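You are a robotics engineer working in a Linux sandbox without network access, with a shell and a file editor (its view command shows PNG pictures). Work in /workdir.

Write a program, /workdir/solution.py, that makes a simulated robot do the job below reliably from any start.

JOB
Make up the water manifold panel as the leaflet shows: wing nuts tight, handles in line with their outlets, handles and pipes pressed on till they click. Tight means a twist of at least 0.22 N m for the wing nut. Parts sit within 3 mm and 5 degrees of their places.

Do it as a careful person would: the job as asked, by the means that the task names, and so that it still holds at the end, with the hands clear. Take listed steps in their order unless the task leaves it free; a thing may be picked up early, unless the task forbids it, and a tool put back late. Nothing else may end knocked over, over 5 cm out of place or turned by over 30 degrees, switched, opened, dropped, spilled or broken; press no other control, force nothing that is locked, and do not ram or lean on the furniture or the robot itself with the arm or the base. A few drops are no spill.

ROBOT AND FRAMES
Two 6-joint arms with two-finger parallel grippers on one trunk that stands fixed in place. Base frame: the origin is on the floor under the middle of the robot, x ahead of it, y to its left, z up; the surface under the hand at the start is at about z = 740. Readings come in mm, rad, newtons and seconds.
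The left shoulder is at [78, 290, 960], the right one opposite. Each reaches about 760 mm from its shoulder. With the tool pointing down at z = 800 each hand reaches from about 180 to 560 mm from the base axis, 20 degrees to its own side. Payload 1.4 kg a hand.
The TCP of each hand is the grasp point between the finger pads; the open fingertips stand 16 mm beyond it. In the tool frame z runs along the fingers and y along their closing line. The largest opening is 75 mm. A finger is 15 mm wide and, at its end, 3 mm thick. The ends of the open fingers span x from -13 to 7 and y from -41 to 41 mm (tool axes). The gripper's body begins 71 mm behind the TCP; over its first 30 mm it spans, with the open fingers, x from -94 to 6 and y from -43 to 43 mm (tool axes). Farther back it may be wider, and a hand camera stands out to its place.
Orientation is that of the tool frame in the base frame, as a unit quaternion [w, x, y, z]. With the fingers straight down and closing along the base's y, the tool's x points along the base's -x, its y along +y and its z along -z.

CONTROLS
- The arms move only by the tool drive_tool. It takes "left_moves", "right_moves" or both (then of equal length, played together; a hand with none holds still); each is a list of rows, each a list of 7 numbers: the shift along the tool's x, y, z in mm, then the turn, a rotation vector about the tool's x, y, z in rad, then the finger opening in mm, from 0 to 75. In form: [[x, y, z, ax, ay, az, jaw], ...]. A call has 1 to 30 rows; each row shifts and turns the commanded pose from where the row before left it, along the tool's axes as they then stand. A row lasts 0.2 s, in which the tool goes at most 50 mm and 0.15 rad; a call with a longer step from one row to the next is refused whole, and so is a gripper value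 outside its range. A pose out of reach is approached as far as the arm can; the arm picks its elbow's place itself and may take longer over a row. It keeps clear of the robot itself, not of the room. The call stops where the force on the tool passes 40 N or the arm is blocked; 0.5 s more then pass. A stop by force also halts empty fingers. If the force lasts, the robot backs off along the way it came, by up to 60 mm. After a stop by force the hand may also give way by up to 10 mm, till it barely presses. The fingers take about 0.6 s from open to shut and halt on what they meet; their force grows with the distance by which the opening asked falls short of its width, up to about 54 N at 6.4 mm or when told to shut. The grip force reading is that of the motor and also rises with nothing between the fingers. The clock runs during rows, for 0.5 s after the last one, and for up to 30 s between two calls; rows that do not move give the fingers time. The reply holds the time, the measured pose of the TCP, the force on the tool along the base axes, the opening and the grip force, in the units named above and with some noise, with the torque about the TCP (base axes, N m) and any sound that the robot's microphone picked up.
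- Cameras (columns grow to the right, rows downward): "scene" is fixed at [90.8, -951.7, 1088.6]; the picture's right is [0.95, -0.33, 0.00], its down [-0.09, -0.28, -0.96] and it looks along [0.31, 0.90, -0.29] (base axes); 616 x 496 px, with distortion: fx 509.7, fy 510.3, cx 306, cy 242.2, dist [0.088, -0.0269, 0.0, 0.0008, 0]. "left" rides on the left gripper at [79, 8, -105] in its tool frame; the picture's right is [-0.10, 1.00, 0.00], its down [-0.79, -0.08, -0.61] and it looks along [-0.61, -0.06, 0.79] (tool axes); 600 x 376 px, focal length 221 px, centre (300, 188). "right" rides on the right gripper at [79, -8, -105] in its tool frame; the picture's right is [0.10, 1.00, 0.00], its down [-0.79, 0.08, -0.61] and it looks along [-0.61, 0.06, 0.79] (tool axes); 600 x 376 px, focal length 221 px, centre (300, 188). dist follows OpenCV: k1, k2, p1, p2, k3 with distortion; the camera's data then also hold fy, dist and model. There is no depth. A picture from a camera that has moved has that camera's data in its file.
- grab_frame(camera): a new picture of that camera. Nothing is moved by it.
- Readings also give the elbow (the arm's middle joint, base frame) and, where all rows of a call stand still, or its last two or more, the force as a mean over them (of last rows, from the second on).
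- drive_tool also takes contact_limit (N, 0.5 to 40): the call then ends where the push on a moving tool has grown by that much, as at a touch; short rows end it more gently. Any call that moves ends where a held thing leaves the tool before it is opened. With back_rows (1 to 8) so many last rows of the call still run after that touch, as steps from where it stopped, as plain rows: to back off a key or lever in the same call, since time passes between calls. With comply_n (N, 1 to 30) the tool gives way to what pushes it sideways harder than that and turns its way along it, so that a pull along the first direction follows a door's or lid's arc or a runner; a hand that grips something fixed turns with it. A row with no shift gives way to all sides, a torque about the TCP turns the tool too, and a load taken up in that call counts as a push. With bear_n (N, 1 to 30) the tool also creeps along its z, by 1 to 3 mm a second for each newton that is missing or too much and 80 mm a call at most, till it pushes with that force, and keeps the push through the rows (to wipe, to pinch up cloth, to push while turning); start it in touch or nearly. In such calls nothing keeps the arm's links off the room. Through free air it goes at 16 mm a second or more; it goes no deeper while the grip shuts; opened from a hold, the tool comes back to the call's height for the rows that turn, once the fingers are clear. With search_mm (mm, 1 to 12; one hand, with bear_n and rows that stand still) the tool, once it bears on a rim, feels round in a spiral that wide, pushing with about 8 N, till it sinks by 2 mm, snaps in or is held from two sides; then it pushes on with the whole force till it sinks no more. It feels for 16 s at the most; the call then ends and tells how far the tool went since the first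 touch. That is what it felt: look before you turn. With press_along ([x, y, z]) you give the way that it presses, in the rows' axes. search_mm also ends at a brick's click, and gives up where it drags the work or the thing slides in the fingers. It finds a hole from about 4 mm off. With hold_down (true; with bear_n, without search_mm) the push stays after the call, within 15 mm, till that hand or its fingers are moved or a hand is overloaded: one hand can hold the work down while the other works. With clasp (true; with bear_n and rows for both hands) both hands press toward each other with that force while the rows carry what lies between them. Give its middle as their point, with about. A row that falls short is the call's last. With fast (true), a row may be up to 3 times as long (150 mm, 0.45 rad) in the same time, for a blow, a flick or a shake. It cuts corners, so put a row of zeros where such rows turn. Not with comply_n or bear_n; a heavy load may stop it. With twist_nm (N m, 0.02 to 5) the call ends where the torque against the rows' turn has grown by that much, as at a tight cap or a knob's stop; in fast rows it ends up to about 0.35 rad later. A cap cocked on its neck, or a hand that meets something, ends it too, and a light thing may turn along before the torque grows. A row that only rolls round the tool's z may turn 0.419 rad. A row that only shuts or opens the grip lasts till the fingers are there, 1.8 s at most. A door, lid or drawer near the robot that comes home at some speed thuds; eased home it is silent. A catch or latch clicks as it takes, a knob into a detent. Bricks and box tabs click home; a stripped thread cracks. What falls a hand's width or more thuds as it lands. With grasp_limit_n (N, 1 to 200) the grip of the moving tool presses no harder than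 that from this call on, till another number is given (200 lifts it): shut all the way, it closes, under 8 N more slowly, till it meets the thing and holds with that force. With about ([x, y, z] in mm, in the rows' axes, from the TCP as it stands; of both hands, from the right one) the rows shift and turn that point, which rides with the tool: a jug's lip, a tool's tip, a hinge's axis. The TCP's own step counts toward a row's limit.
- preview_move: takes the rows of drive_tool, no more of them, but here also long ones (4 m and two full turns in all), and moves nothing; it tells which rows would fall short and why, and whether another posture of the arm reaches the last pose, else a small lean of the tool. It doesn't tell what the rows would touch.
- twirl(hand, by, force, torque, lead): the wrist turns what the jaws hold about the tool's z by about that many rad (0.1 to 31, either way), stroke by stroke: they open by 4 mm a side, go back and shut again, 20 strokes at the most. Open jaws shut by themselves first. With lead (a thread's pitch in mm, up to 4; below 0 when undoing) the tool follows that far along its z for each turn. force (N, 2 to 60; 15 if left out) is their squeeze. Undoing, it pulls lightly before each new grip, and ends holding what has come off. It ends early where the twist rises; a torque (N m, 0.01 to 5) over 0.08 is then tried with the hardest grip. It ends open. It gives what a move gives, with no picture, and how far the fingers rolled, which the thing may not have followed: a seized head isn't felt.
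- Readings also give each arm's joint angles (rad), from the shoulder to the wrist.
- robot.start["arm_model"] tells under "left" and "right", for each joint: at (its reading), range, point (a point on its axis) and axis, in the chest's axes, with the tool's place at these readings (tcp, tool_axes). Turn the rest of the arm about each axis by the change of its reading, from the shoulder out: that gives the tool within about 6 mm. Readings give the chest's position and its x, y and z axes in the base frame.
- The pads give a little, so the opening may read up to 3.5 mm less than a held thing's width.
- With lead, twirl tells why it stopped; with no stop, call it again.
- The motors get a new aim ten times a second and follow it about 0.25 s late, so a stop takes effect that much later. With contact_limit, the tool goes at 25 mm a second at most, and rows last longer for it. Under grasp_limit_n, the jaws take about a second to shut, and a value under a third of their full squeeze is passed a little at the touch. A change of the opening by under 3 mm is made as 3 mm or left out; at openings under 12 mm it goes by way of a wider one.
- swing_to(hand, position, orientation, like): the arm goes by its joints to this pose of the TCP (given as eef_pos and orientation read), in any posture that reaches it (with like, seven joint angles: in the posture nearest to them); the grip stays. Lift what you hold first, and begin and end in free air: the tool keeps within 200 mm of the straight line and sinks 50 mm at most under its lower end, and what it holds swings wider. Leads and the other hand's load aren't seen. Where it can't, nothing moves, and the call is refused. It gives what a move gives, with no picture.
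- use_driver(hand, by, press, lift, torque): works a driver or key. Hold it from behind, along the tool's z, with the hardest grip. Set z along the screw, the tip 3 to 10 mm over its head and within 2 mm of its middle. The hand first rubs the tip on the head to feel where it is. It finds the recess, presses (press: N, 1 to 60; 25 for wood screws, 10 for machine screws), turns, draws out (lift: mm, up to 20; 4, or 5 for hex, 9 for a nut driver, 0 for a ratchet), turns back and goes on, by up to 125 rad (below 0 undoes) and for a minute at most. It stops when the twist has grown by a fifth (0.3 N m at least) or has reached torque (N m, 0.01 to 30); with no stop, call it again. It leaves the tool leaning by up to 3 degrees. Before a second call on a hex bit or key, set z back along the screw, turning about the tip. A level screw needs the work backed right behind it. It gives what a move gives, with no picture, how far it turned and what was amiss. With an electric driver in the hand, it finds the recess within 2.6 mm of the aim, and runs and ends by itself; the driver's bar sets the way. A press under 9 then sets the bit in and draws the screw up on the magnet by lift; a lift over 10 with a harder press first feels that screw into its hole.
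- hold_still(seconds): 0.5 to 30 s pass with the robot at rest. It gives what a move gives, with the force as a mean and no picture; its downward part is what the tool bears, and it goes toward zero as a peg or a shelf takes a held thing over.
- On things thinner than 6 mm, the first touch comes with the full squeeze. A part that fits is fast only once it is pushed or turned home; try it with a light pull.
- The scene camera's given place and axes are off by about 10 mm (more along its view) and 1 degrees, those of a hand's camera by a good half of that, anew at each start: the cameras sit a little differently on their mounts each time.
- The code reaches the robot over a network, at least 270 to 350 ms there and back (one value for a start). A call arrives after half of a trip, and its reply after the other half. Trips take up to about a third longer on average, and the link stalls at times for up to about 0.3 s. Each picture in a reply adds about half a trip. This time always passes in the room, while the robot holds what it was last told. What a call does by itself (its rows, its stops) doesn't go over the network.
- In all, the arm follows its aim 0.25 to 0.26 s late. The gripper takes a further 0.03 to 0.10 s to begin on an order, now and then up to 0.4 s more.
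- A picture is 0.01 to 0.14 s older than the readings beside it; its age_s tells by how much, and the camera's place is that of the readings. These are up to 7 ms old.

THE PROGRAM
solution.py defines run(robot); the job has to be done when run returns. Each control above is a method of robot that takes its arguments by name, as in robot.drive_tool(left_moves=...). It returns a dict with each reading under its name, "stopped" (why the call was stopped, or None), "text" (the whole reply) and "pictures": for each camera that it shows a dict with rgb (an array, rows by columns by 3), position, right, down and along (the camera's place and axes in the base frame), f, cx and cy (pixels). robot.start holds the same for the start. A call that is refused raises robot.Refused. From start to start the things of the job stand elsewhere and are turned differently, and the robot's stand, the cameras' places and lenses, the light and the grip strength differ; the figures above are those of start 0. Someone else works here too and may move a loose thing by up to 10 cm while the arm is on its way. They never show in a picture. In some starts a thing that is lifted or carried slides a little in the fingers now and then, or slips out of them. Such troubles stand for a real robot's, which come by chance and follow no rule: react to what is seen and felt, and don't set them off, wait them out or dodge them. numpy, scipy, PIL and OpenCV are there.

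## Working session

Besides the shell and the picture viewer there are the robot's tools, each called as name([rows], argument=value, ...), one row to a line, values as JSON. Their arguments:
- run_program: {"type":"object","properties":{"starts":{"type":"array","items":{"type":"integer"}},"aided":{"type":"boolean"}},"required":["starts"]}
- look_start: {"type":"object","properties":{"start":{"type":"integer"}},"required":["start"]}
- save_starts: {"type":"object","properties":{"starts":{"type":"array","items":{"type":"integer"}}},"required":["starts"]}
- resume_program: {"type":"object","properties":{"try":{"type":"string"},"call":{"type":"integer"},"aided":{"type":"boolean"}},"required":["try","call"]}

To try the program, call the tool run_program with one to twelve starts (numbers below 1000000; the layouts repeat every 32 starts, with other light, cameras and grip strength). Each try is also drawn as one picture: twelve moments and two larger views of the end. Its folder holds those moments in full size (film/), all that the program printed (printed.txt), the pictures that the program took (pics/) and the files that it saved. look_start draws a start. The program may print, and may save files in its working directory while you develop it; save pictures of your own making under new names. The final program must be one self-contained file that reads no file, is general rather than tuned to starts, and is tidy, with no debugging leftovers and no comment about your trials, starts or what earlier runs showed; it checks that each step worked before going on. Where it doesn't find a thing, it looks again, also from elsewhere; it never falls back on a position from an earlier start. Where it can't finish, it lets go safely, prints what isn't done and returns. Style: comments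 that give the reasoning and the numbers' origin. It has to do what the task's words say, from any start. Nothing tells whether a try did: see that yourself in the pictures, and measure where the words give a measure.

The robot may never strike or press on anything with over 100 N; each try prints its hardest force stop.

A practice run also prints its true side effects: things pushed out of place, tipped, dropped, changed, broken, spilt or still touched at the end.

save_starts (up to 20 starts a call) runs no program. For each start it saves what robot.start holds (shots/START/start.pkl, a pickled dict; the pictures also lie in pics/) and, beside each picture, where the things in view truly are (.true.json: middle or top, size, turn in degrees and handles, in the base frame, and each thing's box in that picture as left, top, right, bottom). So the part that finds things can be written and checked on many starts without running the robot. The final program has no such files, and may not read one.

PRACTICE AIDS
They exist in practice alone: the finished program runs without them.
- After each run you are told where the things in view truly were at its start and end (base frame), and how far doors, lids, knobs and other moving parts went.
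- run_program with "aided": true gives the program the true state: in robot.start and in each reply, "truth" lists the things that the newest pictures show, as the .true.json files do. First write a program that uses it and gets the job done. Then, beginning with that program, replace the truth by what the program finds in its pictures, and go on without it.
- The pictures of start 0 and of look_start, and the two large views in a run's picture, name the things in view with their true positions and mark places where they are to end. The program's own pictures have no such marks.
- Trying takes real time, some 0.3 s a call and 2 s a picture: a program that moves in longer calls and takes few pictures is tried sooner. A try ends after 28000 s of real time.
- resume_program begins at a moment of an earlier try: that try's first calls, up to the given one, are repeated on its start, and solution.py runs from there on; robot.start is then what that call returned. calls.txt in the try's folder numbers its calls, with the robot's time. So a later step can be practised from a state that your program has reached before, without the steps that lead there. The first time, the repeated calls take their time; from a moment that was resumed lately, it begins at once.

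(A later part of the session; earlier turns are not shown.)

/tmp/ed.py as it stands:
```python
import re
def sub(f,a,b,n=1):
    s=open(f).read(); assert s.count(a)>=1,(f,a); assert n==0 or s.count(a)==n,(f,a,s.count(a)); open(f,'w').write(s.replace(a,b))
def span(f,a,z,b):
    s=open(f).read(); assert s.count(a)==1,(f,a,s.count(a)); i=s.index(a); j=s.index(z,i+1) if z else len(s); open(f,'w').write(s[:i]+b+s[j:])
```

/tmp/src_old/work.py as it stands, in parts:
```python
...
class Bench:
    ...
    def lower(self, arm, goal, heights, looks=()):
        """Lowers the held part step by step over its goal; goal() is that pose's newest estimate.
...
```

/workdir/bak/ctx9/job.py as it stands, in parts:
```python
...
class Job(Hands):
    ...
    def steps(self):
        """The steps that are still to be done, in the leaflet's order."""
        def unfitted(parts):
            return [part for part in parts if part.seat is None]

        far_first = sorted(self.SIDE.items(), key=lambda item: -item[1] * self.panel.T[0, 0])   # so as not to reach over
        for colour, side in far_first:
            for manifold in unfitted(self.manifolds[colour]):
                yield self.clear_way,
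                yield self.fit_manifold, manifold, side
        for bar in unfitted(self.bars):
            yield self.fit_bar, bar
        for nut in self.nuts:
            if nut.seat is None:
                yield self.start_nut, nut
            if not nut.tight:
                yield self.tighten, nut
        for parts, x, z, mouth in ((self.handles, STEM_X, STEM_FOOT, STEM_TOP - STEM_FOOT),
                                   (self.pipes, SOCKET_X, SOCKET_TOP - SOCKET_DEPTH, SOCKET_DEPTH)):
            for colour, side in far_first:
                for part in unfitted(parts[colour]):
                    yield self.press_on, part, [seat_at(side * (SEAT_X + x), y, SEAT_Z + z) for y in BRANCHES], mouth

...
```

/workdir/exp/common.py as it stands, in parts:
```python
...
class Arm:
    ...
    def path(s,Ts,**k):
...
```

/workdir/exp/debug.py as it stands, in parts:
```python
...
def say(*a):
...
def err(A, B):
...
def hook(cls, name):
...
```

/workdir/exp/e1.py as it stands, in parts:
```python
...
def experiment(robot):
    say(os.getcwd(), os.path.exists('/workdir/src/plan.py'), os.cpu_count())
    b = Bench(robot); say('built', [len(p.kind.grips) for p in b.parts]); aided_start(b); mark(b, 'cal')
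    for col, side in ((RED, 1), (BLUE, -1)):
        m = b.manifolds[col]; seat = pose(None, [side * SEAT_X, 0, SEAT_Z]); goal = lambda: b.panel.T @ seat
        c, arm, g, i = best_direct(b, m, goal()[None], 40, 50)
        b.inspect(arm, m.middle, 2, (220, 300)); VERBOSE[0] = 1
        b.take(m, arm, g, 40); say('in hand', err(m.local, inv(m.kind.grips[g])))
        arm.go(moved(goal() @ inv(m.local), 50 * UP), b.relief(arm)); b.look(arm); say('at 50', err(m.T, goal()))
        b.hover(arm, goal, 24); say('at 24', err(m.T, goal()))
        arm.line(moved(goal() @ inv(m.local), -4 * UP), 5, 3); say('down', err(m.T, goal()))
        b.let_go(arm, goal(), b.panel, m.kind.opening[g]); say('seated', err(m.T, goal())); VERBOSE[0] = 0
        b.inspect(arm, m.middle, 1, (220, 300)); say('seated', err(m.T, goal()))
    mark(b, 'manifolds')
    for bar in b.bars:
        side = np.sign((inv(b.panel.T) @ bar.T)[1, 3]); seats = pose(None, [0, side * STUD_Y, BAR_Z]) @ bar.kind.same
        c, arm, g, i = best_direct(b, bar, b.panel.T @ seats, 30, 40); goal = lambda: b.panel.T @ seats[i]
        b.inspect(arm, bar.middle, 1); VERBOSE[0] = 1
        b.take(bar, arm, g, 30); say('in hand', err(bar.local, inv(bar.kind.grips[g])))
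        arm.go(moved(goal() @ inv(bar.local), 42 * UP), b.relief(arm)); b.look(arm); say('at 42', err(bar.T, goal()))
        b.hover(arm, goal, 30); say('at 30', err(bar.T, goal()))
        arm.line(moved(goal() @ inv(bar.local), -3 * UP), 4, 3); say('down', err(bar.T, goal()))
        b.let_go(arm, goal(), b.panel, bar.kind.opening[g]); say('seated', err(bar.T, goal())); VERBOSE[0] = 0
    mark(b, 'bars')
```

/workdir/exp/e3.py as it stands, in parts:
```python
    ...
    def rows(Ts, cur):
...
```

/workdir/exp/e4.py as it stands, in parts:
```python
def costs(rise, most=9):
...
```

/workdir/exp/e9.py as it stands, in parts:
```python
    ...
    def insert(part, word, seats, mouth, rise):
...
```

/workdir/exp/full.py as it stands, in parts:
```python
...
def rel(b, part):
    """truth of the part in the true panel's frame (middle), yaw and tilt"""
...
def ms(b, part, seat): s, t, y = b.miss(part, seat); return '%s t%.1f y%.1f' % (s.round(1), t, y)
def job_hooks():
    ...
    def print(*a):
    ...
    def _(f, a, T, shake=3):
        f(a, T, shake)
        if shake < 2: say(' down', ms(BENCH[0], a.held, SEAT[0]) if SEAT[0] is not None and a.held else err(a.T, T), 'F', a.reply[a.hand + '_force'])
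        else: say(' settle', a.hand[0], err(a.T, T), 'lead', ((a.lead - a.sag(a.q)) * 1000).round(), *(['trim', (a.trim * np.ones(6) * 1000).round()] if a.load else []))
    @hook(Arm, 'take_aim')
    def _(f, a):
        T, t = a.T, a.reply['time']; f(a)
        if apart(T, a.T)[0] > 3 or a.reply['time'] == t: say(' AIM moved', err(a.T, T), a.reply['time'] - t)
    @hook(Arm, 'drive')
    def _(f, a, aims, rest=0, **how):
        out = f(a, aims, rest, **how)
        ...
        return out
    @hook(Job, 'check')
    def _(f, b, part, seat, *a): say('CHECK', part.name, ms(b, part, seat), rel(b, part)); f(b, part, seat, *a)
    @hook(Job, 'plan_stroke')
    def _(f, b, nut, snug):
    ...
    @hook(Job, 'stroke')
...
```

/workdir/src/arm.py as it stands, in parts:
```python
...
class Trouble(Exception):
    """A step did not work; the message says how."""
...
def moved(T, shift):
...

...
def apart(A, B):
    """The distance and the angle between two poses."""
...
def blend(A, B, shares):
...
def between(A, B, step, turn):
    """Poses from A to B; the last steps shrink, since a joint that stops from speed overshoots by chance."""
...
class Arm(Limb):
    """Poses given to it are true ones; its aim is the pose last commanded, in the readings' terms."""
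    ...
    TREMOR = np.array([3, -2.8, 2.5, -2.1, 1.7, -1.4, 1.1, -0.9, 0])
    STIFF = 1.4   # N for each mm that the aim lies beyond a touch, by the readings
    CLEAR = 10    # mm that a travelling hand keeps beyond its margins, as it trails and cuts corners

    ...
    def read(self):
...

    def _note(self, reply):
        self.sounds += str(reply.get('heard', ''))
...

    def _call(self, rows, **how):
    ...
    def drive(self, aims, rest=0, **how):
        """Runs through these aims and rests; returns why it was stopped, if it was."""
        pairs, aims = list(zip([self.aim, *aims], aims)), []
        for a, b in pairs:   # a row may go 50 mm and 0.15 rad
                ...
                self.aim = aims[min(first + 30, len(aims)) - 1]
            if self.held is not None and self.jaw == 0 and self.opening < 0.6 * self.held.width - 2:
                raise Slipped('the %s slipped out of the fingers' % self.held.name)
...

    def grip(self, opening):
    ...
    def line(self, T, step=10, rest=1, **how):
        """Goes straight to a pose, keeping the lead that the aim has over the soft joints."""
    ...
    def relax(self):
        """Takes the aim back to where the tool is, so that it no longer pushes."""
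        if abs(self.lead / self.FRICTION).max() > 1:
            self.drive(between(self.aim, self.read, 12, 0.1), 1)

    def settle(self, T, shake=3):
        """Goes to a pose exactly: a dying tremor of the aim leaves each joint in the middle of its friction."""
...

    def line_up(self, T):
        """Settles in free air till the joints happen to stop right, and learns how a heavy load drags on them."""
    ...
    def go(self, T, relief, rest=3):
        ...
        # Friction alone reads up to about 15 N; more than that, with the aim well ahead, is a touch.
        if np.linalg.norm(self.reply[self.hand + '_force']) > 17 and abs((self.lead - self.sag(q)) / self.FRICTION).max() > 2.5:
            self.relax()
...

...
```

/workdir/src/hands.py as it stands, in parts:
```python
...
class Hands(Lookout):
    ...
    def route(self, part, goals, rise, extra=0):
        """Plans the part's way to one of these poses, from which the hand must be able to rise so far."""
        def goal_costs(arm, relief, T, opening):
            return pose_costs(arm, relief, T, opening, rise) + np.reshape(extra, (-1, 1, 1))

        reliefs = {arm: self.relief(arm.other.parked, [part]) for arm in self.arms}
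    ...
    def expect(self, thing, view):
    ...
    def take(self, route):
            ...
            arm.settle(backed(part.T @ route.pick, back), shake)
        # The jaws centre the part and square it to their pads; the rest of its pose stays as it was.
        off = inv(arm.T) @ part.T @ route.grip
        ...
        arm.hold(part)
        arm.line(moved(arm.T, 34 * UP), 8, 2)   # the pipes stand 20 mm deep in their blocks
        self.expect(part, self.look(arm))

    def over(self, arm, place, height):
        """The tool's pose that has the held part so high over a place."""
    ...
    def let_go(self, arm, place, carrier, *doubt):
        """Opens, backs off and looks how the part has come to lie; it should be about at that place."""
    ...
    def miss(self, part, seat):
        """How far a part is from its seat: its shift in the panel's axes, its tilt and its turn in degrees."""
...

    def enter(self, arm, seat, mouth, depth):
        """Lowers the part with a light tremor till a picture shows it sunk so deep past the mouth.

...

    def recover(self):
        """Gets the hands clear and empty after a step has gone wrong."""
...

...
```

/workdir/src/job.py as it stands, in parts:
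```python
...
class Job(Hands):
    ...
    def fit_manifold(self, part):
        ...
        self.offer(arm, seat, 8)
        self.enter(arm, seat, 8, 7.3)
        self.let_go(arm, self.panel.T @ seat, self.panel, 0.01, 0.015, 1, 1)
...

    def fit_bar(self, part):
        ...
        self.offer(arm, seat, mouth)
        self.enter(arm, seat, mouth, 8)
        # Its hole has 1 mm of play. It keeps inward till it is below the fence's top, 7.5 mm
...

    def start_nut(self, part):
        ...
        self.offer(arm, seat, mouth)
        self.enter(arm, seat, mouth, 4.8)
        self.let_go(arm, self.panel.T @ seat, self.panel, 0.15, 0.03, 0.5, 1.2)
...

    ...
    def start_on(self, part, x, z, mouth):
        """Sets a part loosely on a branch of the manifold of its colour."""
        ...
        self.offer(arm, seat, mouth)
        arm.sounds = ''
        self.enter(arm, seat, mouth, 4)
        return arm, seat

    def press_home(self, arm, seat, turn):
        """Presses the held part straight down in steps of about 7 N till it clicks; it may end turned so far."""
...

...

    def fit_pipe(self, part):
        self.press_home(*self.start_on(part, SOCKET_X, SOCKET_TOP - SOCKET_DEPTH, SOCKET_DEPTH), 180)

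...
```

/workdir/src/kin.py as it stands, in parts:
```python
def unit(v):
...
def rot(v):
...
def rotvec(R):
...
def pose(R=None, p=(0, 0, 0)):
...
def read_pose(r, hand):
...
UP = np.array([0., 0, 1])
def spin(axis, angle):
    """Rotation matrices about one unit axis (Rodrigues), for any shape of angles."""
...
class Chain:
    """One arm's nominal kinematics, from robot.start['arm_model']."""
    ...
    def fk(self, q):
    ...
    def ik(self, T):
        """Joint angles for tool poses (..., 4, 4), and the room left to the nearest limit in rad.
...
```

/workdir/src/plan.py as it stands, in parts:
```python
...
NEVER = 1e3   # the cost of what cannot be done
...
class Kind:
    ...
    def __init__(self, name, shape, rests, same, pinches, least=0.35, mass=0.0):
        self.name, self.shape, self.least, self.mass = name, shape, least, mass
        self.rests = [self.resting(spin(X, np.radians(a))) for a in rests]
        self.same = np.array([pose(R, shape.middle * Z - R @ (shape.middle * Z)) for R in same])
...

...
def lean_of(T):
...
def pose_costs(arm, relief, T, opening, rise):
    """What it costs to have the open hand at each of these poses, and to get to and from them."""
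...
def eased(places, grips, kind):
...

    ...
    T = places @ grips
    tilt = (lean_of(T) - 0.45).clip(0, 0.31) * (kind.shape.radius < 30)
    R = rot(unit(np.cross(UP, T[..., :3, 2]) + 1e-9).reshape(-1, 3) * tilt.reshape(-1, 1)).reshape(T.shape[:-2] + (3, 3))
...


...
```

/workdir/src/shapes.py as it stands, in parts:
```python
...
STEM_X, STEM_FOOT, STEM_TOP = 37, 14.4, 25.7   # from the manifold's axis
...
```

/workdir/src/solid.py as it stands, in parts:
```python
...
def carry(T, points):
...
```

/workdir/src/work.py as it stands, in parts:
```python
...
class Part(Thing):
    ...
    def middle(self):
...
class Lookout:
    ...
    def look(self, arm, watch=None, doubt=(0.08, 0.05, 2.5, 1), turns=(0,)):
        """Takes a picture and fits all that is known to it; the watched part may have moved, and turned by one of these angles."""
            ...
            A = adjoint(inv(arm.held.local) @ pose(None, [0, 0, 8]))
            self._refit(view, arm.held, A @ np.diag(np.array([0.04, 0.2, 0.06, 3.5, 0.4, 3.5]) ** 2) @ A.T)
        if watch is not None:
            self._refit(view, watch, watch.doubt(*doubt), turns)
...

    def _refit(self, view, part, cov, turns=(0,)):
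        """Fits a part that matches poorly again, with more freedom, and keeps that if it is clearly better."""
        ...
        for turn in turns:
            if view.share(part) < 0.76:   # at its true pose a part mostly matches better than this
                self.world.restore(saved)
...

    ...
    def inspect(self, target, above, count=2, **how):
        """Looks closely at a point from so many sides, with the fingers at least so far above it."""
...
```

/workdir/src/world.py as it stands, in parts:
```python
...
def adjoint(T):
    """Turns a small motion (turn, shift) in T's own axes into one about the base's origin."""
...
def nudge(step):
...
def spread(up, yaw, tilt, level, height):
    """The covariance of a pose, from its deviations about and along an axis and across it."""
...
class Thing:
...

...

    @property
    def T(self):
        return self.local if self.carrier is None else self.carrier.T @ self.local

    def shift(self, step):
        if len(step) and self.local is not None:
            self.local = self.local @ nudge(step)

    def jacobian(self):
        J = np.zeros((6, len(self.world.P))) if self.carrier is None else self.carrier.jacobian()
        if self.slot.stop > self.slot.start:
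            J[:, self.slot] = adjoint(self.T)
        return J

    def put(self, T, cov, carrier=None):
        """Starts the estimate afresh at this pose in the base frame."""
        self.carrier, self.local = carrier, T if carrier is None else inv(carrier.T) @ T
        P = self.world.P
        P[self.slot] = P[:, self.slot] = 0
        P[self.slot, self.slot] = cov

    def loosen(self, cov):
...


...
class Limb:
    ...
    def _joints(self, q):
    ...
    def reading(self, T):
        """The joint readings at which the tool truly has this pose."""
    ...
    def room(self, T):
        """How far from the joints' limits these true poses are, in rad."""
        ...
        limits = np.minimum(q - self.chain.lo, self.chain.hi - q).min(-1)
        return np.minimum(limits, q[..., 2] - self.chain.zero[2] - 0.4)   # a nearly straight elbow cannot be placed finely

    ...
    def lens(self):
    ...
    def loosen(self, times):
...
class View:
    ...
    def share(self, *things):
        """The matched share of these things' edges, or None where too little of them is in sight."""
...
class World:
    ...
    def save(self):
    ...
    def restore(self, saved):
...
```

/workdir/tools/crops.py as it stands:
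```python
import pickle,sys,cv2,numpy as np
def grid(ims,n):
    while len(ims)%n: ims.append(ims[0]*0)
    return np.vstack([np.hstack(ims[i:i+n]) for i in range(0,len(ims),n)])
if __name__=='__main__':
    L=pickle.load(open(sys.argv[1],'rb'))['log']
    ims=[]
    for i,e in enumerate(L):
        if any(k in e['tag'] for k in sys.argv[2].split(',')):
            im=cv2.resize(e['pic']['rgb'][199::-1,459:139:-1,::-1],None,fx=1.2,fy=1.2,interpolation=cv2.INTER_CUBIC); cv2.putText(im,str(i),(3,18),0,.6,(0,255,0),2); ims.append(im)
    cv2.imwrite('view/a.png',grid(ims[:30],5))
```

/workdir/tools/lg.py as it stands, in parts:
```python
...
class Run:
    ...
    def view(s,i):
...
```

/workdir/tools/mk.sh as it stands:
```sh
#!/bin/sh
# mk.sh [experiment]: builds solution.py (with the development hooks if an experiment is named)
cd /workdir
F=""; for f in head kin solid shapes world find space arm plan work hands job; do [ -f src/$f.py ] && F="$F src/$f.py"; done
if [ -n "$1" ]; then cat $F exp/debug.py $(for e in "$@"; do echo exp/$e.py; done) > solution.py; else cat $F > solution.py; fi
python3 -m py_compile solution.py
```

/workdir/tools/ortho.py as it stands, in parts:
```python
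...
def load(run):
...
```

```bash
cd /workdir; cat src/kin.py | sed -n 1,100p; cat > tools/drift.py <<'E'
exec(open('/workdir/tools/lg.py').read().split("if __na"+"me")[0])
L=pickle.load(open('runs/%s/log.pkl'%sys.argv[1],'rb')); a,z=int(sys.argv[2]),int(sys.argv[3]); S=L['start']
ch={h:Chain(S,h) for h in('left','right')}; aim={h:read_pose(S,h) for h in ch}
for n,name,k,out in L['calls']:
    if name=='swing_to':
        h=k['hand']; aim[h]=pose(Rot.from_quat(np.roll(k['orientation'],-1)).as_matrix(),k['position'])
    elif name=='drive_tool':
        h='left' if 'left_moves' in k else 'right'
        for r in k[h+'_moves']: aim[h]=aim[h]@pose(rot(np.array(r[3:6])),r[:3])
    else: continue
    if a<=n<=z:
        R=read_pose(out,h); print(n,name[:5],len(k.get(h+'_moves',[])),err(aim[h],R),((ch[h].ik(aim[h])[0]-ch[h].ik(R)[0])*1000).round(),np.round(ch[h].ik(R)[0],2),out.get('stopped') or '')
print(ch['left'].lo,ch['left'].hi,ch['left'].zero)
E
OMP_NUM_THREADS=1 python3 tools/drift.py 025_start28 222 296 | awk 'NR%3==1 || /^\[/'
```

```text
def unit(v):
    v = np.asarray(v, float)
    return v / np.linalg.norm(v, axis=-1, keepdims=True)


def rot(v):
    return Rot.from_rotvec(np.asarray(v, float)).as_matrix()


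def rotvec(R):
    return Rot.from_matrix(R).as_rotvec()


def pose(R=None, p=(0, 0, 0)):
    T = np.eye(4)
    if R is not None:
        T[:3, :3] = R
    T[:3, 3] = p
    return T


def read_pose(r, hand):
    w, x, y, z = r[hand + '_orientation']
    return pose(Rot.from_quat([x, y, z, w]).as_matrix(), r[hand + '_eef_pos'])


DOWN = np.diag([-1., 1, -1])
UP = np.array([0., 0, 1])


def spin(axis, angle):
    """Rotation matrices about one unit axis (Rodrigues), for any shape of angles."""
    K = np.cross(np.eye(3), axis)
    a = np.asarray(angle, float)[..., None, None]
    return np.eye(3) + np.sin(a) * K + (1 - np.cos(a)) * (K @ K)


class Chain:
    """One arm's nominal kinematics, from robot.start['arm_model']."""
    REAL = [0, 1, 3, 4, 5, 6]   # the model's third joint has no range

    def __init__(self, start, hand):
        m = start['arm_model'][hand]
        chest = np.array(start['chest position'], float)
        self.at = np.array(m['at'])[self.REAL]
        self.lo, self.hi = np.array(m['range'])[self.REAL].T
        self.point = np.array(m['point'])[self.REAL] + chest
        self.axis = unit(np.array(m['axis'])[self.REAL])
        self.home = pose(Rot.from_matrix(np.array(m['tool_axes']).T).as_matrix(), m['tcp'] + chest)
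        P, A = self.point, self.axis
        wrist = P[5] + A[5] * ((P[4] - P[5]) @ A[5])
        self.wrist = (inv(self.home) @ np.append(wrist, 1))[:3]
        self.links = np.linalg.norm([P[2] - P[1], P[3] - P[2], wrist - P[3]], axis=1)
        self.shoulder = np.linalg.norm((P[1] - P[0])[:2]), P[1, 2]
        radial = np.cross(A[1], UP)
        self.sense = np.sign([A[0, 2], 1, 1, 1, A[4] @ radial, A[5] @ self.home[:3, 2]])
        self.zero = self.at - self.sense * self._angles(self.home)[0]

    def frames(self, q):
        """The motion of each link from the model's posture, for joint angles (..., 6)."""
        q = np.asarray(q, float)
        T, out = np.eye(4), []
        for j in range(6):
            S = np.zeros(q.shape[:-1] + (4, 4))
            S[..., :3, :3] = R = spin(self.axis[j], q[..., j] - self.at[j])
            S[..., :3, 3] = self.point[j] - R @ self.point[j]
            S[..., 3, 3] = 1
            T = T @ S
            out.append(T)
        return out

    def fk(self, q):
        return self.frames(q)[-1] @ self.home

    def _angles(self, T):
        R, p = T[..., :3, :3], T[..., :3, 3]
        w = p + R @ self.wrist - self.point[0] * [1, 1, 0]
        az = np.arctan2(w[..., 1], w[..., 0])
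        out = np.stack([np.cos(az), np.sin(az), 0 * az], -1)
        side = np.cross(UP, out)
        sx, sy, sz = np.moveaxis(np.einsum('...i,...ij->...j', side, R), -1, 0)
        pitch = np.pi - np.arctan2((R[..., 2] * out).sum(-1), -R[..., 2, 2])
        a, b, c = self.links
        r = np.hypot(w[..., 0], w[..., 1]) - self.shoulder[0] - c * np.sin(pitch)
        h = w[..., 2] - self.shoulder[1] - c * np.cos(pitch)
        span = np.hypot(r, h)
        bend = np.arccos(np.clip((span ** 2 - a * a - b * b) / (2 * a * b), -1, 1))
        lift = np.arctan2(r, h) - np.arctan2(b * np.sin(bend), a + b * np.cos(bend))
        q = [az, lift, bend, pitch - lift - bend, np.arcsin(np.clip(sz, -1, 1)), np.arctan2(sx, sy)]
        return np.stack(q, -1), a + b - span

    def ik(self, T):
        """Joint angles for tool poses (..., 4, 4), and the room left to the nearest limit in rad.

        The stretched elbow counts as a limit, at 100 mm of spare reach to the radian."""
        q, spare = self._angles(T)
        q = self.zero + self.sense * q
        return q, np.minimum(np.minimum(q - self.lo, self.hi - q).min(-1), spare / 100)
223 swing 0 [ 0.1  0.  -0.   0.  -0.1  0.2] [-1. -0.  0. -1. -0.  2.] [ 0.25  0.92  1.31  1.2   1.66 -0.29] 
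228 drive 9 [ 1.2  0.1  2.3 -0.3 -0.6 -0.1] [ -2.  -1.   0. -10.  -5.  -1.] [ 0.35  0.74  1.76 -0.43  0.73 -0.35] 
231 drive 9 [ 1.2  0.5  2.3 -0.2 -0.4 -0.2] [-3. -2. -3. -0. -5. -3.] [ 0.35  0.74  1.77 -0.44  0.73 -0.35] 
235 drive 9 [ 1.8  0.6  2.1 -0.1 -0.4 -0.2] [-3.  0. -6.  2. -6. -5.] [ 0.35  0.74  1.77 -0.44  0.73 -0.35] 
239 drive 9 [-1.5  1.6 -0.5 -0.   0.1 -0.3] [-3. -3.  6.  1. -8. -4.] [ 0.35  0.74  1.76 -0.44  0.73 -0.35] 
243 drive 9 [-1.   1.7 -3.3  0.4  0.1  0.2] [-1.  0.  7.  2.  6. -7.] [ 0.34  0.76  1.77 -0.48  0.72 -0.34] 
247 drive 9 [-1.3  0.4  0.4  0.  -0.2 -0.3] [-1. -4.  6. -1. -4. -5.] [ 0.34  0.74  1.77 -0.45  0.73 -0.34] 
250 drive 9 [-0.9  1.8  1.8 -0.1 -0.2 -0.2] [-4. -8.  9. -2. -6. -4.] [ 0.35  0.75  1.76 -0.45  0.73 -0.34] 
253 drive 9 [-1.3  1.4  2.2 -0.2 -0.2 -0.1] [-2. -9. 10. -5. -4. -1.] [ 0.34  0.74  1.76 -0.44  0.73 -0.35] 
257 drive 9 [-0.6  2.3  2.3 -0.2 -0.5 -0.1] [-5. -9. 12. -9. -6. -4.] [ 0.35  0.75  1.76 -0.45  0.73 -0.34] 
260 drive 9 [-4.9  4.8 -5.4  0.7  1.7  0.4] [-5. -8. 17. 23.  2.  0.] [ 0.35  0.78  1.76 -0.52  0.72 -0.34] 
264 drive 9 [-2.1  2.   1.8 -0.2 -0.  -0.1] [ -3. -11.  14.  -5.  -6.   0.] [ 0.34  0.75  1.76 -0.46  0.73 -0.34] 
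267 drive 9 [-3.4  3.5 -2.9  0.3  0.8  0.2] [-4. -7. 16.  7.  0. -2.] [ 0.34  0.77  1.76 -0.5   0.72 -0.34] 
271 drive 9 [-1.6  1.8  2.  -0.  -0.3 -0. ] [ -2. -11.  14.  -6.  -2.  -4.] [ 0.35  0.75  1.77 -0.47  0.73 -0.33] 
274 drive 9 [-0.6  3.1  2.8 -0.1 -0.3  0.1] [ -6. -12.  12.  -1.  -3.  -3.] [ 0.35  0.75  1.77 -0.48  0.73 -0.33] 
277 drive 9 [-0.1  3.1  3.7 -0.  -0.3 -0. ] [ -6. -13.   8.   4.  -6.  -7.] [ 0.35  0.75  1.77 -0.47  0.73 -0.33] 
281 drive 9 [-1.   3.6  2.5 -0.1 -0.3 -0.1] [ -7. -12.  14.  -2.  -7.  -5.] [ 0.35  0.76  1.76 -0.47  0.73 -0.33] 
284 drive 9 [-4.   5.5 -5.1  0.7  1.6  0.4] [-7. -7. 14. 26.  1. -3.] [ 0.35  0.78  1.76 -0.53  0.72 -0.33] 
288 drive 9 [-2.   3.5  2.1 -0.1  0.4 -0.1] [ -7. -13.  11.   9.  -9.  -2.] [ 0.35  0.75  1.77 -0.48  0.73 -0.33] 
292 drive 9 [-0.8  3.   3.  -0.1 -0.2 -0.2] [ -6. -11.   9.   2.  -9.  -5.] [ 0.34  0.75  1.78 -0.48  0.73 -0.33] 
295 drive 9 [-1.2  4.6 -4.4  1.   0.4  0.8] [ -3.  -6.  14.  12.  16. -11.] [ 0.34  0.77  1.78 -0.52  0.71 -0.32] 
[-2.58 -1.54  0.03 -1.54  0.03 -2.06] [3.02 2.06 3.05 1.54 3.11 2.06] [ 0.    0.    0.24 -0.24  1.57  0.  ]
```

```bash
cd /workdir; cat > tools/drift2.py <<'E'
exec(open('/workdir/tools/lg.py').read().split("if __na"+"me")[0])
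def test(name,a,z):
    L=pickle.load(open('runs/%s/log.pkl'%name,'rb')); S=L['start']
    H={'exact':lambda r:pose(rot(r[3:6]),r[:3]),
       'r.1':lambda r:pose(rot(r[3:6]),r[:3].round(1)),
       'r.1/.001':lambda r:pose(rot(r[3:6].round(3)),r[:3].round(1)),
       'r.01/.001':lambda r:pose(rot(r[3:6].round(3)),r[:3].round(2)),
       'screw':lambda r:pose(rot(r[3:6]),rot(r[3:6]/2)@r[:3])}
    for hn,f in H.items():
        aim={h:read_pose(S,h) for h in('left','right')}; E=[]
        for n,name,k,out in L['calls']:
            if name=='swing_to': h=k['hand']; aim[h]=pose(Rot.from_quat(np.roll(k['orientation'],-1)).as_matrix(),k['position'])
            elif name=='drive_tool':
                h='left' if 'left_moves' in k else 'right'
                for r in k[h+'_moves']: aim[h]=aim[h]@f(np.array(r))
                if a<=n<=z and len(k[h+'_moves'])>=9:
                    R=read_pose(out,h); E.append(np.r_[aim[h][:3,3]-R[:3,3],np.degrees(rotvec(aim[h][:3,:3]@R[:3,:3].T))])
        E=np.array(E); q=len(E)//3; print(hn,np.median(E[:q],0),np.median(E[-q:],0))
    print([l for l in L['calls'] if l[0]==z-1][0][2])
test('025_start28',226,296)
E
OMP_NUM_THREADS=1 python3 tools/drift2.py | cut -c1-1200; sed -n 1,6p runs/025_start28/calls.txt | cut -c1-300;  grep -n "^ *257" runs/025_start28/calls.txt | cut -c1-700
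```

```text
exact [ 0.53  1.1   1.22 -0.17 -0.3  -0.18] [-1.15  3.6   2.11 -0.05  0.09 -0.03]
r.1 [ 0.95 -0.21  1.59 -0.17 -0.3  -0.18] [ 0.54  0.23  1.2  -0.05  0.09 -0.03]
r.1/.001 [ 0.78 -0.21  1.52  0.34 -0.14  0.26] [0.52 0.37 1.12 0.89 1.76 1.63]
r.01/.001 [ 0.31  1.06  1.11  0.34 -0.14  0.26] [-1.45  3.7   2.03  0.89  1.76  1.63]
screw [-44.42  17.41   5.76  -0.17  -0.3   -0.18] [-172.09   64.32  -25.19   -0.05    0.09   -0.03]
{'left_moves': [[6.9708232970173185, 0.4328767201556616, 4.200239597088753, -0.009116158505612709, 0.017478337859990655, -0.03376159507400396, 0.0], [-9.1513456038507, -1.0236318916132632, -7.084899375717114, 0.017897012979578276, -0.03495039897315922, 0.06789054094138124, 0.0], [10.490206284537976, 0.5233385193293429, 7.046132352174482, -0.017934237511582966, 0.034936415008201605, -0.06784108630621206, 0.0], [-10.182418151431307, -1.0951209545533516, -7.42195142173793, 0.01793423751158264, -0.03493641500820147, 0.06784108630621233, 0.0], [10.490206284537976, 0.5233385193293998, 7.046132352174595, -0.017934237511582612, 0.03493641500820146, -0.06784108630621233, 0.0], [-9.551055586724488, -1.0141729941228732, -6.95008924825305, 0.016853308995896647, -0.03276222396409831, 0.06356434011223544, 0.0], [8.177072950308684, 0.45377225317588454, 5.533170049065788, -0.013961989752577838, 0.02727996147494383, -0.053049088609005424, 0.0], [-6.399749652193918, -0.6221244032760751, -4.59671112275376, 0.011236000731795011, -0.02183991325177712, 0.042377916196193535, 0.0], [2.9274101304812348, 0.2006928712898457, 2.015639797573513, -0.004991020491966889, 0.009810790486690939, -0.01913191943207550
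1 6.9 s swing_to
2 10.0 s drive_tool
3 11.3 s swing_to
4 15.8 s drive_tool
5 16.2 s grab_frame
6 17.7 s swing_to
257:257 639.3 s drive_tool
```

```bash
cd /workdir; cat > tools/drift3.py <<'E'
exec(open('/workdir/tools/lg.py').read().split("if __na"+"me")[0])
H={'exact':lambda r:pose(rot(r[3:6]),r[:3]),
       'r.1':lambda r:pose(rot(r[3:6]),r[:3].round(1)),
       'r.1/1e-4':lambda r:pose(rot(r[3:6].round(4)),r[:3].round(1)),
       'r.1/1e-3':lambda r:pose(rot(r[3:6].round(3)),r[:3].round(1))}
res={k:[] for k in H}
for name in ['025_start28','025_start15','025_start16','025_start5']:
    L=pickle.load(open('runs/%s/log.pkl'%name,'rb')); S=L['start']
    for hn,f in H.items():
        aim={h:read_pose(S,h) for h in('left','right')}; cnt={'left':0,'right':0}
        for n,name,k,out in L['calls']:
            if name=='swing_to': h=k['hand']; aim[h]=pose(Rot.from_quat(np.roll(k['orientation'],-1)).as_matrix(),k['position']); cnt[h]=0
            elif name=='drive_tool':
                h='left' if 'left_moves' in k else 'right'; rows=np.array(k[h+'_moves'])
                for r in rows: aim[h]=aim[h]@f(r)
                cnt[h]+=1
                if out['stopped']: cnt[h]=-1e9
                if cnt[h]>12 and len(rows)>=9 and np.dot(rows[-2,3:6],rows[-3,3:6])<0 and abs(rows[-6,3:6]).max()>.045:
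                    R=read_pose(out,h); res[hn].append(np.r_[aim[h][:3,3]-R[:3,3],np.degrees(rotvec(aim[h][:3,:3]@R[:3,:3].T))])
for k,v in res.items(): v=np.array(v); print(k,len(v),'mean',v.mean(0),'sd',v.std(0),'mad',np.median(abs(v),0))
E
OMP_NUM_THREADS=1 python3 tools/drift3.py | cut -c1-300
```

```text
exact 245 mean [-0.55  0.51 -0.23 -0.02  0.11  0.03] sd [1.53 2.12 2.9  0.5  0.51 0.18] mad [0.9  1.52 1.86 0.18 0.25 0.1 ]
r.1 245 mean [ 0.23  0.08 -0.51 -0.02  0.11  0.03] sd [1.22 0.82 2.85 0.5  0.51 0.18] mad [0.89 0.47 1.57 0.18 0.25 0.1 ]
r.1/1e-4 245 mean [ 0.22  0.07 -0.51 -0.02  0.11  0.04] sd [1.21 0.82 2.85 0.5  0.51 0.19] mad [0.88 0.48 1.57 0.19 0.25 0.11]
r.1/1e-3 245 mean [ 0.24  0.13 -0.52  0.39  0.55  0.1 ] sd [1.26 0.84 2.86 0.64 1.15 1.29] mad [0.86 0.47 1.58 0.55 0.6  0.81]
```

```bash
cd /workdir; mkdir -p bak/ctx11 && cp src/*.py bak/ctx11/; cp /tmp/ed.py tools/ed.py
cat > /tmp/e.py <<'E'
import sys; sys.path.insert(0,'/workdir/tools')
from ed import *
A='src/arm.py'
sub(A,"    STIFF = 1.4   # N for each mm that the aim lies beyond a touch, by the readings\n    CLEAR = 10    #","    CLEAR = 10   #")
span(A,"    @property\n    def push(self):","    def _note(",'''    @property
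    def force(self):
        return np.linalg.norm(self.reply.get(self.hand + '_mean force', self.reply[self.hand + '_force']))

    def hold(self, part):
        self.held, self.trim = part, 0
        self.bear(0)

    def bear(self, push):
        """From now on the tool is to push straight down with so many N: that counts as a load below zero."""
        self.load, self._T = (self.held.kind.mass if self.held else 0) - push / 9.81, None

    def sag(self, q):
        """By how much the aim must lead each joint to bear the load."""
        p, axes, T = self._joints(q)
        point = carry(T @ self.held.local, self.held.shape.middle[None]) if self.held else T[:3, 3]
        return self.trim + self.SOFT * (np.cross(point - p, 9.81e-3 * self.load * UP) * axes).sum(1)

''')
span(A,"        pairs, aims = list(zip([self.aim, *aims], aims)), []","            if self.held is not None and self.jaw == 0",'''        rows, reached = [], [self.aim]
        for a, b in zip([self.aim, *aims], aims):   # a row may go 50 mm and 0.15 rad
            for aim in blend(a, b, np.linspace(0, 1, int(max(np.divide(apart(a, b), (49, 0.149)))) + 2)[1:]):
                step = inv(reached[-1]) @ aim   # the robot takes a row to 0.1 mm; the next one makes up the rest
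                rows.append(np.r_[step[:3, 3].round(1), rotvec(step[:3, :3]).round(4)])
                reached.append(reached[-1] @ nudge(np.roll(rows[-1], 3)))
        rows += [np.zeros(6)] * rest
        for first in range(0, len(rows), 30):
            stopped = self._call(rows[first:first + 30], **how)
            self.aim = reached[:first + 31][-1]
            if stopped:   # the arm falls back to where it was stopped, and about there lies its new aim
                self._call(np.zeros((2, 6)))
                self.aim = self.read
''')
span(A,"        if abs(self.lead / self.FRICTION).max() > 1:","    def settle(",'''        T = self.T
        self.bear(0)
        q = self.reading(T)
        if abs((self.q + self.lead - q) / self.FRICTION).max() > 1:
            self.drive(between(self.aim, self.chain.fk(q), 12, 0.1), 1)

''')
sub(A,"if np.linalg.norm(self.reply[self.hand + '_force']) > 17 and","if self.force > 17 and")
W='src/world.py'
sub(W,"        return np.minimum(limits, q[..., 2] - self.chain.zero[2] - 0.4)   # a nearly straight elbow cannot be placed finely",
"""        # A nearly straight elbow cannot be placed finely, and what reach is left goes with the square of its bend.
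        return np.minimum(limits, ((q[..., 2] - self.chain.zero[2]) ** 2 - 0.38 ** 2) / 2)""")
H='src/hands.py'
sub(H,"""            return pose_costs(arm, relief, T, opening, rise) + np.reshape(extra, (-1, 1, 1))
""","""            costs = pose_costs(arm, relief, T, opening, rise) + np.reshape(extra, (-1, 1, 1))
            # The part may sit a few degrees off in the fingers, and the camera aims it best from above.
            ok = costs < NEVER
            sight = unit(T[ok, :3, :3] @ arm.lens[:3, 3])
            costs[ok] += 25 * (0.15 - arm.room(T[ok])).clip(0) + 4 * (0.6 - sight[:, 2]).clip(0)
            return costs
""")
span(H,"        # The jaws centre the part and square it","        arm.line(moved(arm.T, 34 * UP)",'''        # The jaws centre the part and square a long one to their pads; a small one they square in part only.
        off, askew = inv(arm.T) @ part.T @ route.grip, 0.5 * part.kind.small
        step = np.r_[rotvec(off[:3, :3]), off[:3, 3]] * [askew, 1, askew, 1, 0, 1]
        arm.grip(0)
        if not -4 < arm.opening - width < 2:   # the pads give by up to 3.5 mm
            part.misses = 2
            raise Trouble('the grip on the %s reads %.1f mm' % (part.name, arm.opening))
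        A, part.home = adjoint(route.hold), inv(self.tray.T) @ part.T @ route.grip @ inv(route.hold)
        doubt = np.r_[[0.015 if part.kind.small else 0.025] * 3, 0.7, 0.4, 0.7] + abs(step) * [1, 0, 1, 0, 0, 0]
        part.put(arm.T @ nudge(step) @ inv(route.hold), A @ np.diag(doubt ** 2) @ A.T, arm)
        part.loosen(part.doubt(0.06, 0, 0, 0))   # the finger that comes first may turn it where it lies
        part.width = width
        arm.hold(part)
''')
span(H,"    def enter(self","    def recover(",'''    def lower(self, arm, place, goal, step, most, shake):
        """Lowers the held part till it is so high over a place, or clicks, and tells whether it got there.

        Each time that it stalls, it is pushed by a step harder, up to the most, in N."""
        def height():
            return (arm.held.T - place)[2, 3]

        push, start = 0, height() - 3.5
        while height() > goal and 'snap' not in arm.sounds:
            before = height()
            arm.bear(push)
            arm.settle(self.over(arm, place, max(min(before, start) - (1.5 if push else 3.5), goal - 2)), shake)
            if before - height() < 1.2:
                spare = min(most - push, 35 - arm.force)   # at 40 N the robot would back off and take the part along
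                if spare < 2:
                    break
                push += min(step, spare)
        return height() <= goal

    def enter(self, arm, seat, mouth, depth):
        """Lowers the part with a light tremor till a picture shows it sunk so deep past the mouth.

        Where it stays on the rim it is lifted, looked at, and tried a little to another side."""
        part, arm.sounds = arm.held, ''
        for peck in range(12):
            place = moved(self.panel.T @ seat, spin(UP, 2.4 * peck) @ X * 0.65 * np.sqrt(max(peck - 1, 0)))
            if peck:
                arm.line_up(self.over(arm, place, mouth + 4))
            sunk = self.lower(arm, place, mouth - depth, 3, 6, 1.6)
            arm.relax()
            if 'snap' in arm.sounds:
                return
            if sunk:   # or the hand has sunk alone, as the part gave way in the fingers
                arm.loosen(1)
                self.expect(part, self.look(arm))
                shift, tilt, _ = self.miss(part, seat)
                if np.linalg.norm(shift[:2]) < 5 and mouth - shift[2] > depth - 1.5 and tilt < 12:   # beside it would be 8 mm
                    return
            arm.settle(self.over(arm, self.panel.T @ seat, mouth + 6), 1.6)
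            arm.loosen(1)
            self.expect(part, self.look(arm))
        raise Trouble('the %s does not go onto its seat' % part.name)

''')
P='src/plan.py'
sub(P,"        self.rests = [self.resting","        self.small = shape.radius < 30\n        self.rests = [self.resting")
sub(P,"* (kind.shape.radius < 30)","* kind.small")
J='src/job.py'
sub(J,"self.enter(arm, seat, 8, 7.3)","self.enter(arm, seat, 8, 6.8)")
sub(J,"self.enter(arm, seat, mouth, 8)","self.enter(arm, seat, mouth, 7.5)")
sub(J,"self.enter(arm, seat, mouth, 4.8)","self.enter(arm, seat, mouth, 4.3)")
sub(J,"        arm.sounds = ''\n        self.enter(arm, seat, mouth, 4)","        self.enter(arm, seat, mouth, 3.5)")
span(J,"    def press_home(","    def fit_pipe(",'''    def press_home(self, arm, seat):
        """Presses the held part straight down till it clicks. Then it is fast: a pull would take the panel along."""
        part = arm.held
        self.lower(arm, self.panel.T @ seat, -8, 7, 45, 0)
        self.panel.loosen(spread(Z, 0.004, 0, 0.7, 0))
        if 'snap' in arm.sounds:
            part.seat = seat
        self.let_go(arm, self.panel.T @ seat, self.panel, 0.08, 0.015, 0.5, 1.2)
        if part.seat is None:
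            raise Trouble('the %s has not clicked' % part.name)

    def fit_handle(self, part):
        """Once clicked it can't be turned, so it is pressed only when it is seen in line."""
        stem = STEM_X, STEM_FOOT, STEM_TOP - STEM_FOOT
        arm, seat = self.start_on(part, *stem)
        if lean_of(arm.T) > 0.8 and 'snap' not in arm.sounds:   # the stem keeps it upright for a steeper grip
            self.let_go(arm, self.panel.T @ moved(seat, 2 * UP), self.panel, 0.15, 0.03, 0.7, 1.5)
            arm, seat = self.start_on(part, *stem)
        for _ in range(5):
            shift, _, turn = self.miss(part, seat)
            if abs(turn) < 1.4 or 'snap' in arm.sounds:
                return self.press_home(arm, seat)
            arm.settle(self.over(arm, self.panel.T @ seat, shift[2]), 1.6)
            arm.loosen(1)
            self.expect(part, self.look(arm))
        raise Trouble('the %s does not come into line' % part.name)

''')
sub(J,"SOCKET_DEPTH), 180)","SOCKET_DEPTH))")
K='src/work.py'
sub(K,"""            self._refit(view, arm.held, A @ np.diag(np.array([0.04, 0.2, 0.06, 3.5, 0.4, 3.5]) ** 2) @ A.T)
""","""            play, good = ([0.01, 0.05, 0.01, 2.5, 0.3, 2.5], 0.5) if arm.held.kind.small else ([0.04, 0.2, 0.06, 3.5, 0.4, 3.5], 0.76)
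            self._refit(view, arm.held, A @ np.diag(np.square(play)) @ A.T, good=good)
""")
sub(K,"def _refit(self, view, part, cov, turns=(0,)):","def _refit(self, view, part, cov, turns=(0,), good=0.76):")
sub(K,"if view.share(part) < 0.76:","if view.share(part) < good:")
F='exp/full.py'
sub(F,"""        if shake < 2: say(' down', ms(BENCH[0], a.held, SEAT[0]) if SEAT[0] is not None and a.held else err(a.T, T), 'F', a.reply[a.hand + '_force'])""",
"""        if shake < 2: say(' down' if shake else ' press', ms(BENCH[0], a.held, SEAT[0]) if SEAT[0] is not None and a.held else err(a.T, T), 'push %.0f' % (((a.held.kind.mass if a.held else 0) - a.load) * 9.81), 'F', a.reply.get(a.hand + '_mean force', a.reply[a.hand + '_force']), a.sounds)""")
span(F,"    @hook(Arm, 'drive')","    @hook(Job, 'check')","")
sub(F,"*(['trim', (a.trim * np.ones(6) * 1000).round()] if a.load else [])","*(['trim', (a.trim * np.ones(6) * 1000).round()] if a.load > 0 else [])")
E
python3 /tmp/e.py
cat > exp/p11.py <<'E'
def p11():
    @hook(Job, 'tighten')
    def _(f, b, nut): nut.tight = True
    @hook(Arm, 'hold')
    def _(f, a, part):
        f(a, part)
        if part is not None and 'handle' in part.name:
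            s = a.world.save(); say('PRELIFT'); BENCH[0].look(a); a.world.restore(s)
    @hook(Job, 'press_home')
    def _(f, b, arm, seat):
        part = arm.held; f(b, arm, seat); say('HOME', part.name, ms(b, part, seat), rel(b, part))
        if 'handle' in part.name:
            part.loosen(part.doubt(0.06, 0.01, 0.5, 0.5)); b.inspect(part.middle, 40, watch=part); say('SEEN', part.name, ms(b, part, seat), rel(b, part))
    @hook(Job, 'to_do')
    def _(f, b):
        step, parts = f(b)
        return (None, []) if parts and 'pipe' in parts[0].name and len(parts) < 5 else (step, parts)
MORE.append(p11)
E
sh tools/mk.sh full p11; sed -n 1,60p tools/plantest.py
```

```text
exec(open("/workdir/tools/lg.py").read().split("if __na"+"me")[0])
def truth_of(n):
    out={}
    for f in sorted(glob.glob(f'shots/{n}/pics/*.true.json')):
        for t in json.load(open(f))['things']: out[(t['name'],tuple(t['centre']))]=t
    return list(out.values())
Zr=lambda a: rot(UP*np.radians(a))
def true_pose(t):
    n,p,y=t['name'],np.array(t['centre']),t['yaw']; col=RED if 'red' in n or 'hot' in n else BLUE
    if 'panel' in n: return 'panel',pose(Zr(y+90),[*p[:2],BOARD_Z])
    if 'manifold' in n: k=1 if col==RED else -1; R=Zr(y+90*k); return n,pose(R,[*(p-R@[36*k,6.3,0])[:2],773])
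    if 'bar' in n: return n,pose(Zr(y+90),[*p[:2],754])
    if 'handle' in n: R=Zr(y+90)@rot([np.radians(t['tilt']),0,0]); return n.replace('valve ',''),pose(R,p-R@[0,0,9])
    if 'nut' in n: R=Zr(y)@rot([np.radians(t['tilt']),0,0]); return n,pose(R,p-R@[0,0,10])
    return n.replace(' stub',''),pose(None,p-[0,0,45])
class Fake:
    Refused=KeyError
    def __init__(s,n): s.start=pickle.load(open(f'shots/{n}/start.pkl','rb'))
def setup(b,n):
    tr=[true_pose(t) for t in truth_of(n)]; left=list(b.parts); c=spread(UP,.01,.01,1,1)
    for p in b.parts: p.local=None; p.carrier=None; p.seat=None; p.tight=False; p.misses=0
    rp=sorted([T[:3,3] for m,T in tr if m=='red pipe'],key=lambda p:p[0]); d=rp[-1]-rp[0]; R=rot(UP*np.arctan2(d[1],d[0]))
    b.tray.put(pose(R,rp[0]-R@[5,-346,0]),c); b.leaflet.local[0,3]=211
    for m,T in tr:
        if m=='panel': b.panel.put(T,c)
        elif 'pipe' not in m: p=[p for p in left if p.name==m][0]; left.remove(p); p.put(T,c)
    for s,col in ((1,BLUE),(-1,RED)):
        for p,(x,y) in zip(b.pipes[col],RACK): p.put(b.tray.T@pose(None,[x,s*y,0]),c)
OUT=[]
class Dry(Job):
    def review(s,p):
        if p.local is None: raise Trouble('hidden')
    def take(s,r):
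        OUT.append('%s%.0f%s%d>%d'%(short(r.part)[-3:-2].upper(),r.cost,r.arm.hand[0],np.degrees(lean_of(r.part.T@r.pick)),np.degrees(lean_of(r.target@r.hold)))+('' if r.goal is not None else '~')) if r.cost>LIMIT else 0
        r.part.lay(r.settled,s.panel,.01,.01,1,1); s.moving=r.part
    def set_down(s,*a): pass
    def set_aside(s,p): super().set_aside(p); OUT.append('(aside)')
    def offer(s,arm,seat,m): s.moving.seat=seat; raise StopIteration
    def tighten(s,nut):
        nut.tight=True
        tot=0;n=0
        while tot<13*np.pi and n<8:
            arm,way,grip,turns=s.plan_stroke(nut,n>2); nut.lay(s.on_stud(nut,turns[-1]),s.panel,.01,.01,1,1); tot+=turns[-1]; n+=1
            if n==3: nut.local[2,3]=53
        OUT.append('[%s %.1f w%d l%d]'%(arm.hand[0],tot/n,nut.kind.width[way],np.degrees(lean_of(nut.T@grip))))
if __name__=='__main__':
  b=None; LIMIT=float(sys.argv[2])
  for n in eval(sys.argv[1]):
    if n==14: continue
    if b is None: b=Dry(Fake(n))
    setup(b,n); OUT.clear(); t=time.time()
    b.surveyed=True; bad=[]
    while True:
        step,parts=b.to_do()
        if not parts: break
        p=parts[0]
        try: step(p)
        except StopIteration: pass
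        except Trouble as e:
            if 'hidden' not in str(e): OUT.append('!!!%s %s %s'%(step.__name__,p.name,p.middle.round()))
```

```bash
cd /workdir; cat > /tmp/e.py <<'E'
import sys; sys.path.insert(0,'/workdir/tools')
from ed import *
H='src/hands.py'
span(H,"        push, start = 0, height() - 3.5","                spare =",'''        push, advance = 0, 7
        while height() > goal and 'snap' not in arm.sounds:
            wanted = max(height() - advance, goal - 2)
            arm.bear(push)
            arm.settle(self.over(arm, place, wanted), shake)
            if height() - wanted > 0.4 * advance:
''')
sub(H,"                push += min(step, spare)\n","                push += min(step, spare)\n            advance = 1.5 if push else 4\n")
E
python3 /tmp/e.py; sh tools/mk.sh full p11; export OMP_NUM_THREADS=1; time python3 tools/plantest.py '[28,15,16,13,24,8,0]' 5 | cut -c1-260
```

```text
28 [540. -90.] 29s M8r42>41 [r 1.6 w37 l19] N10l19>69 [l 1.2 w37 l40] H6r40>40 H11r50>40 P6r40>40 P8r50>50 P8r50>50 P5l40>40
15 [ 543. -153.] 38s B5r30>30 N8r29>59 [r 1.4 w14 l30] N6r39>50 [r 3.1 w37 l10] H9r9>10~ !!!fit_handle red handle [ 550. -515.  763.] P6r40>40 P6r40>40 P8r50>50 P5l40>40 P8l50>50
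16 [391. -97.] 51s H8l15>13 (aside) N8r29>59 [r 3.2 w37 l10] N6r30>30 [r 3.1 w37 l0] H6r0>0~ H6r0>0~ H9l27>42~
13 [ 538. -225.] 61s B5r30>30 N6r29>59 [r 1.6 w37 l30] N11l40>32~ [r 3.0 w37 l10] H6r36>30 H9r2>25~ P5r40>40 P6r40>40 P8r50>50 P6l40>40 P8l30>30~ P9l50>50
24 [ 540. -190.] 49s B6r31>29 N10r37>50 [r 3.2 w37 l10] N6r40>50 [r 1.6 w37 l30] H5r32>30 H17r10>10~ H11r36>32~ P5r40>40 P6r40>40 P8r50>50 P5l40>40 P7l50>50 P9l40>40~
8 [547. -95.] 46s M9r41>41 N8r30>59 [r 1.7 w14 l19] [l 1.3 w37 l40] H14r29>42~ H6r40>40 H26r0>0~ H21r29>45~ H14r17>52~ H6r40>40 P7r50>50 P8r50>50 P8r50>50 P6l40>40
0 [ 440. -133.] 52s N10r19>69 [r 2.9 w37 l10] N7r39>50 [r 3.2 w37 l10] H23r9>9~ H17r30>45~ H10r27>42~ H13r16>52~ H18l16>10~ H9l36>32~
real	5m32.617s
user	5m13.651s
sys	0m18.538s
```

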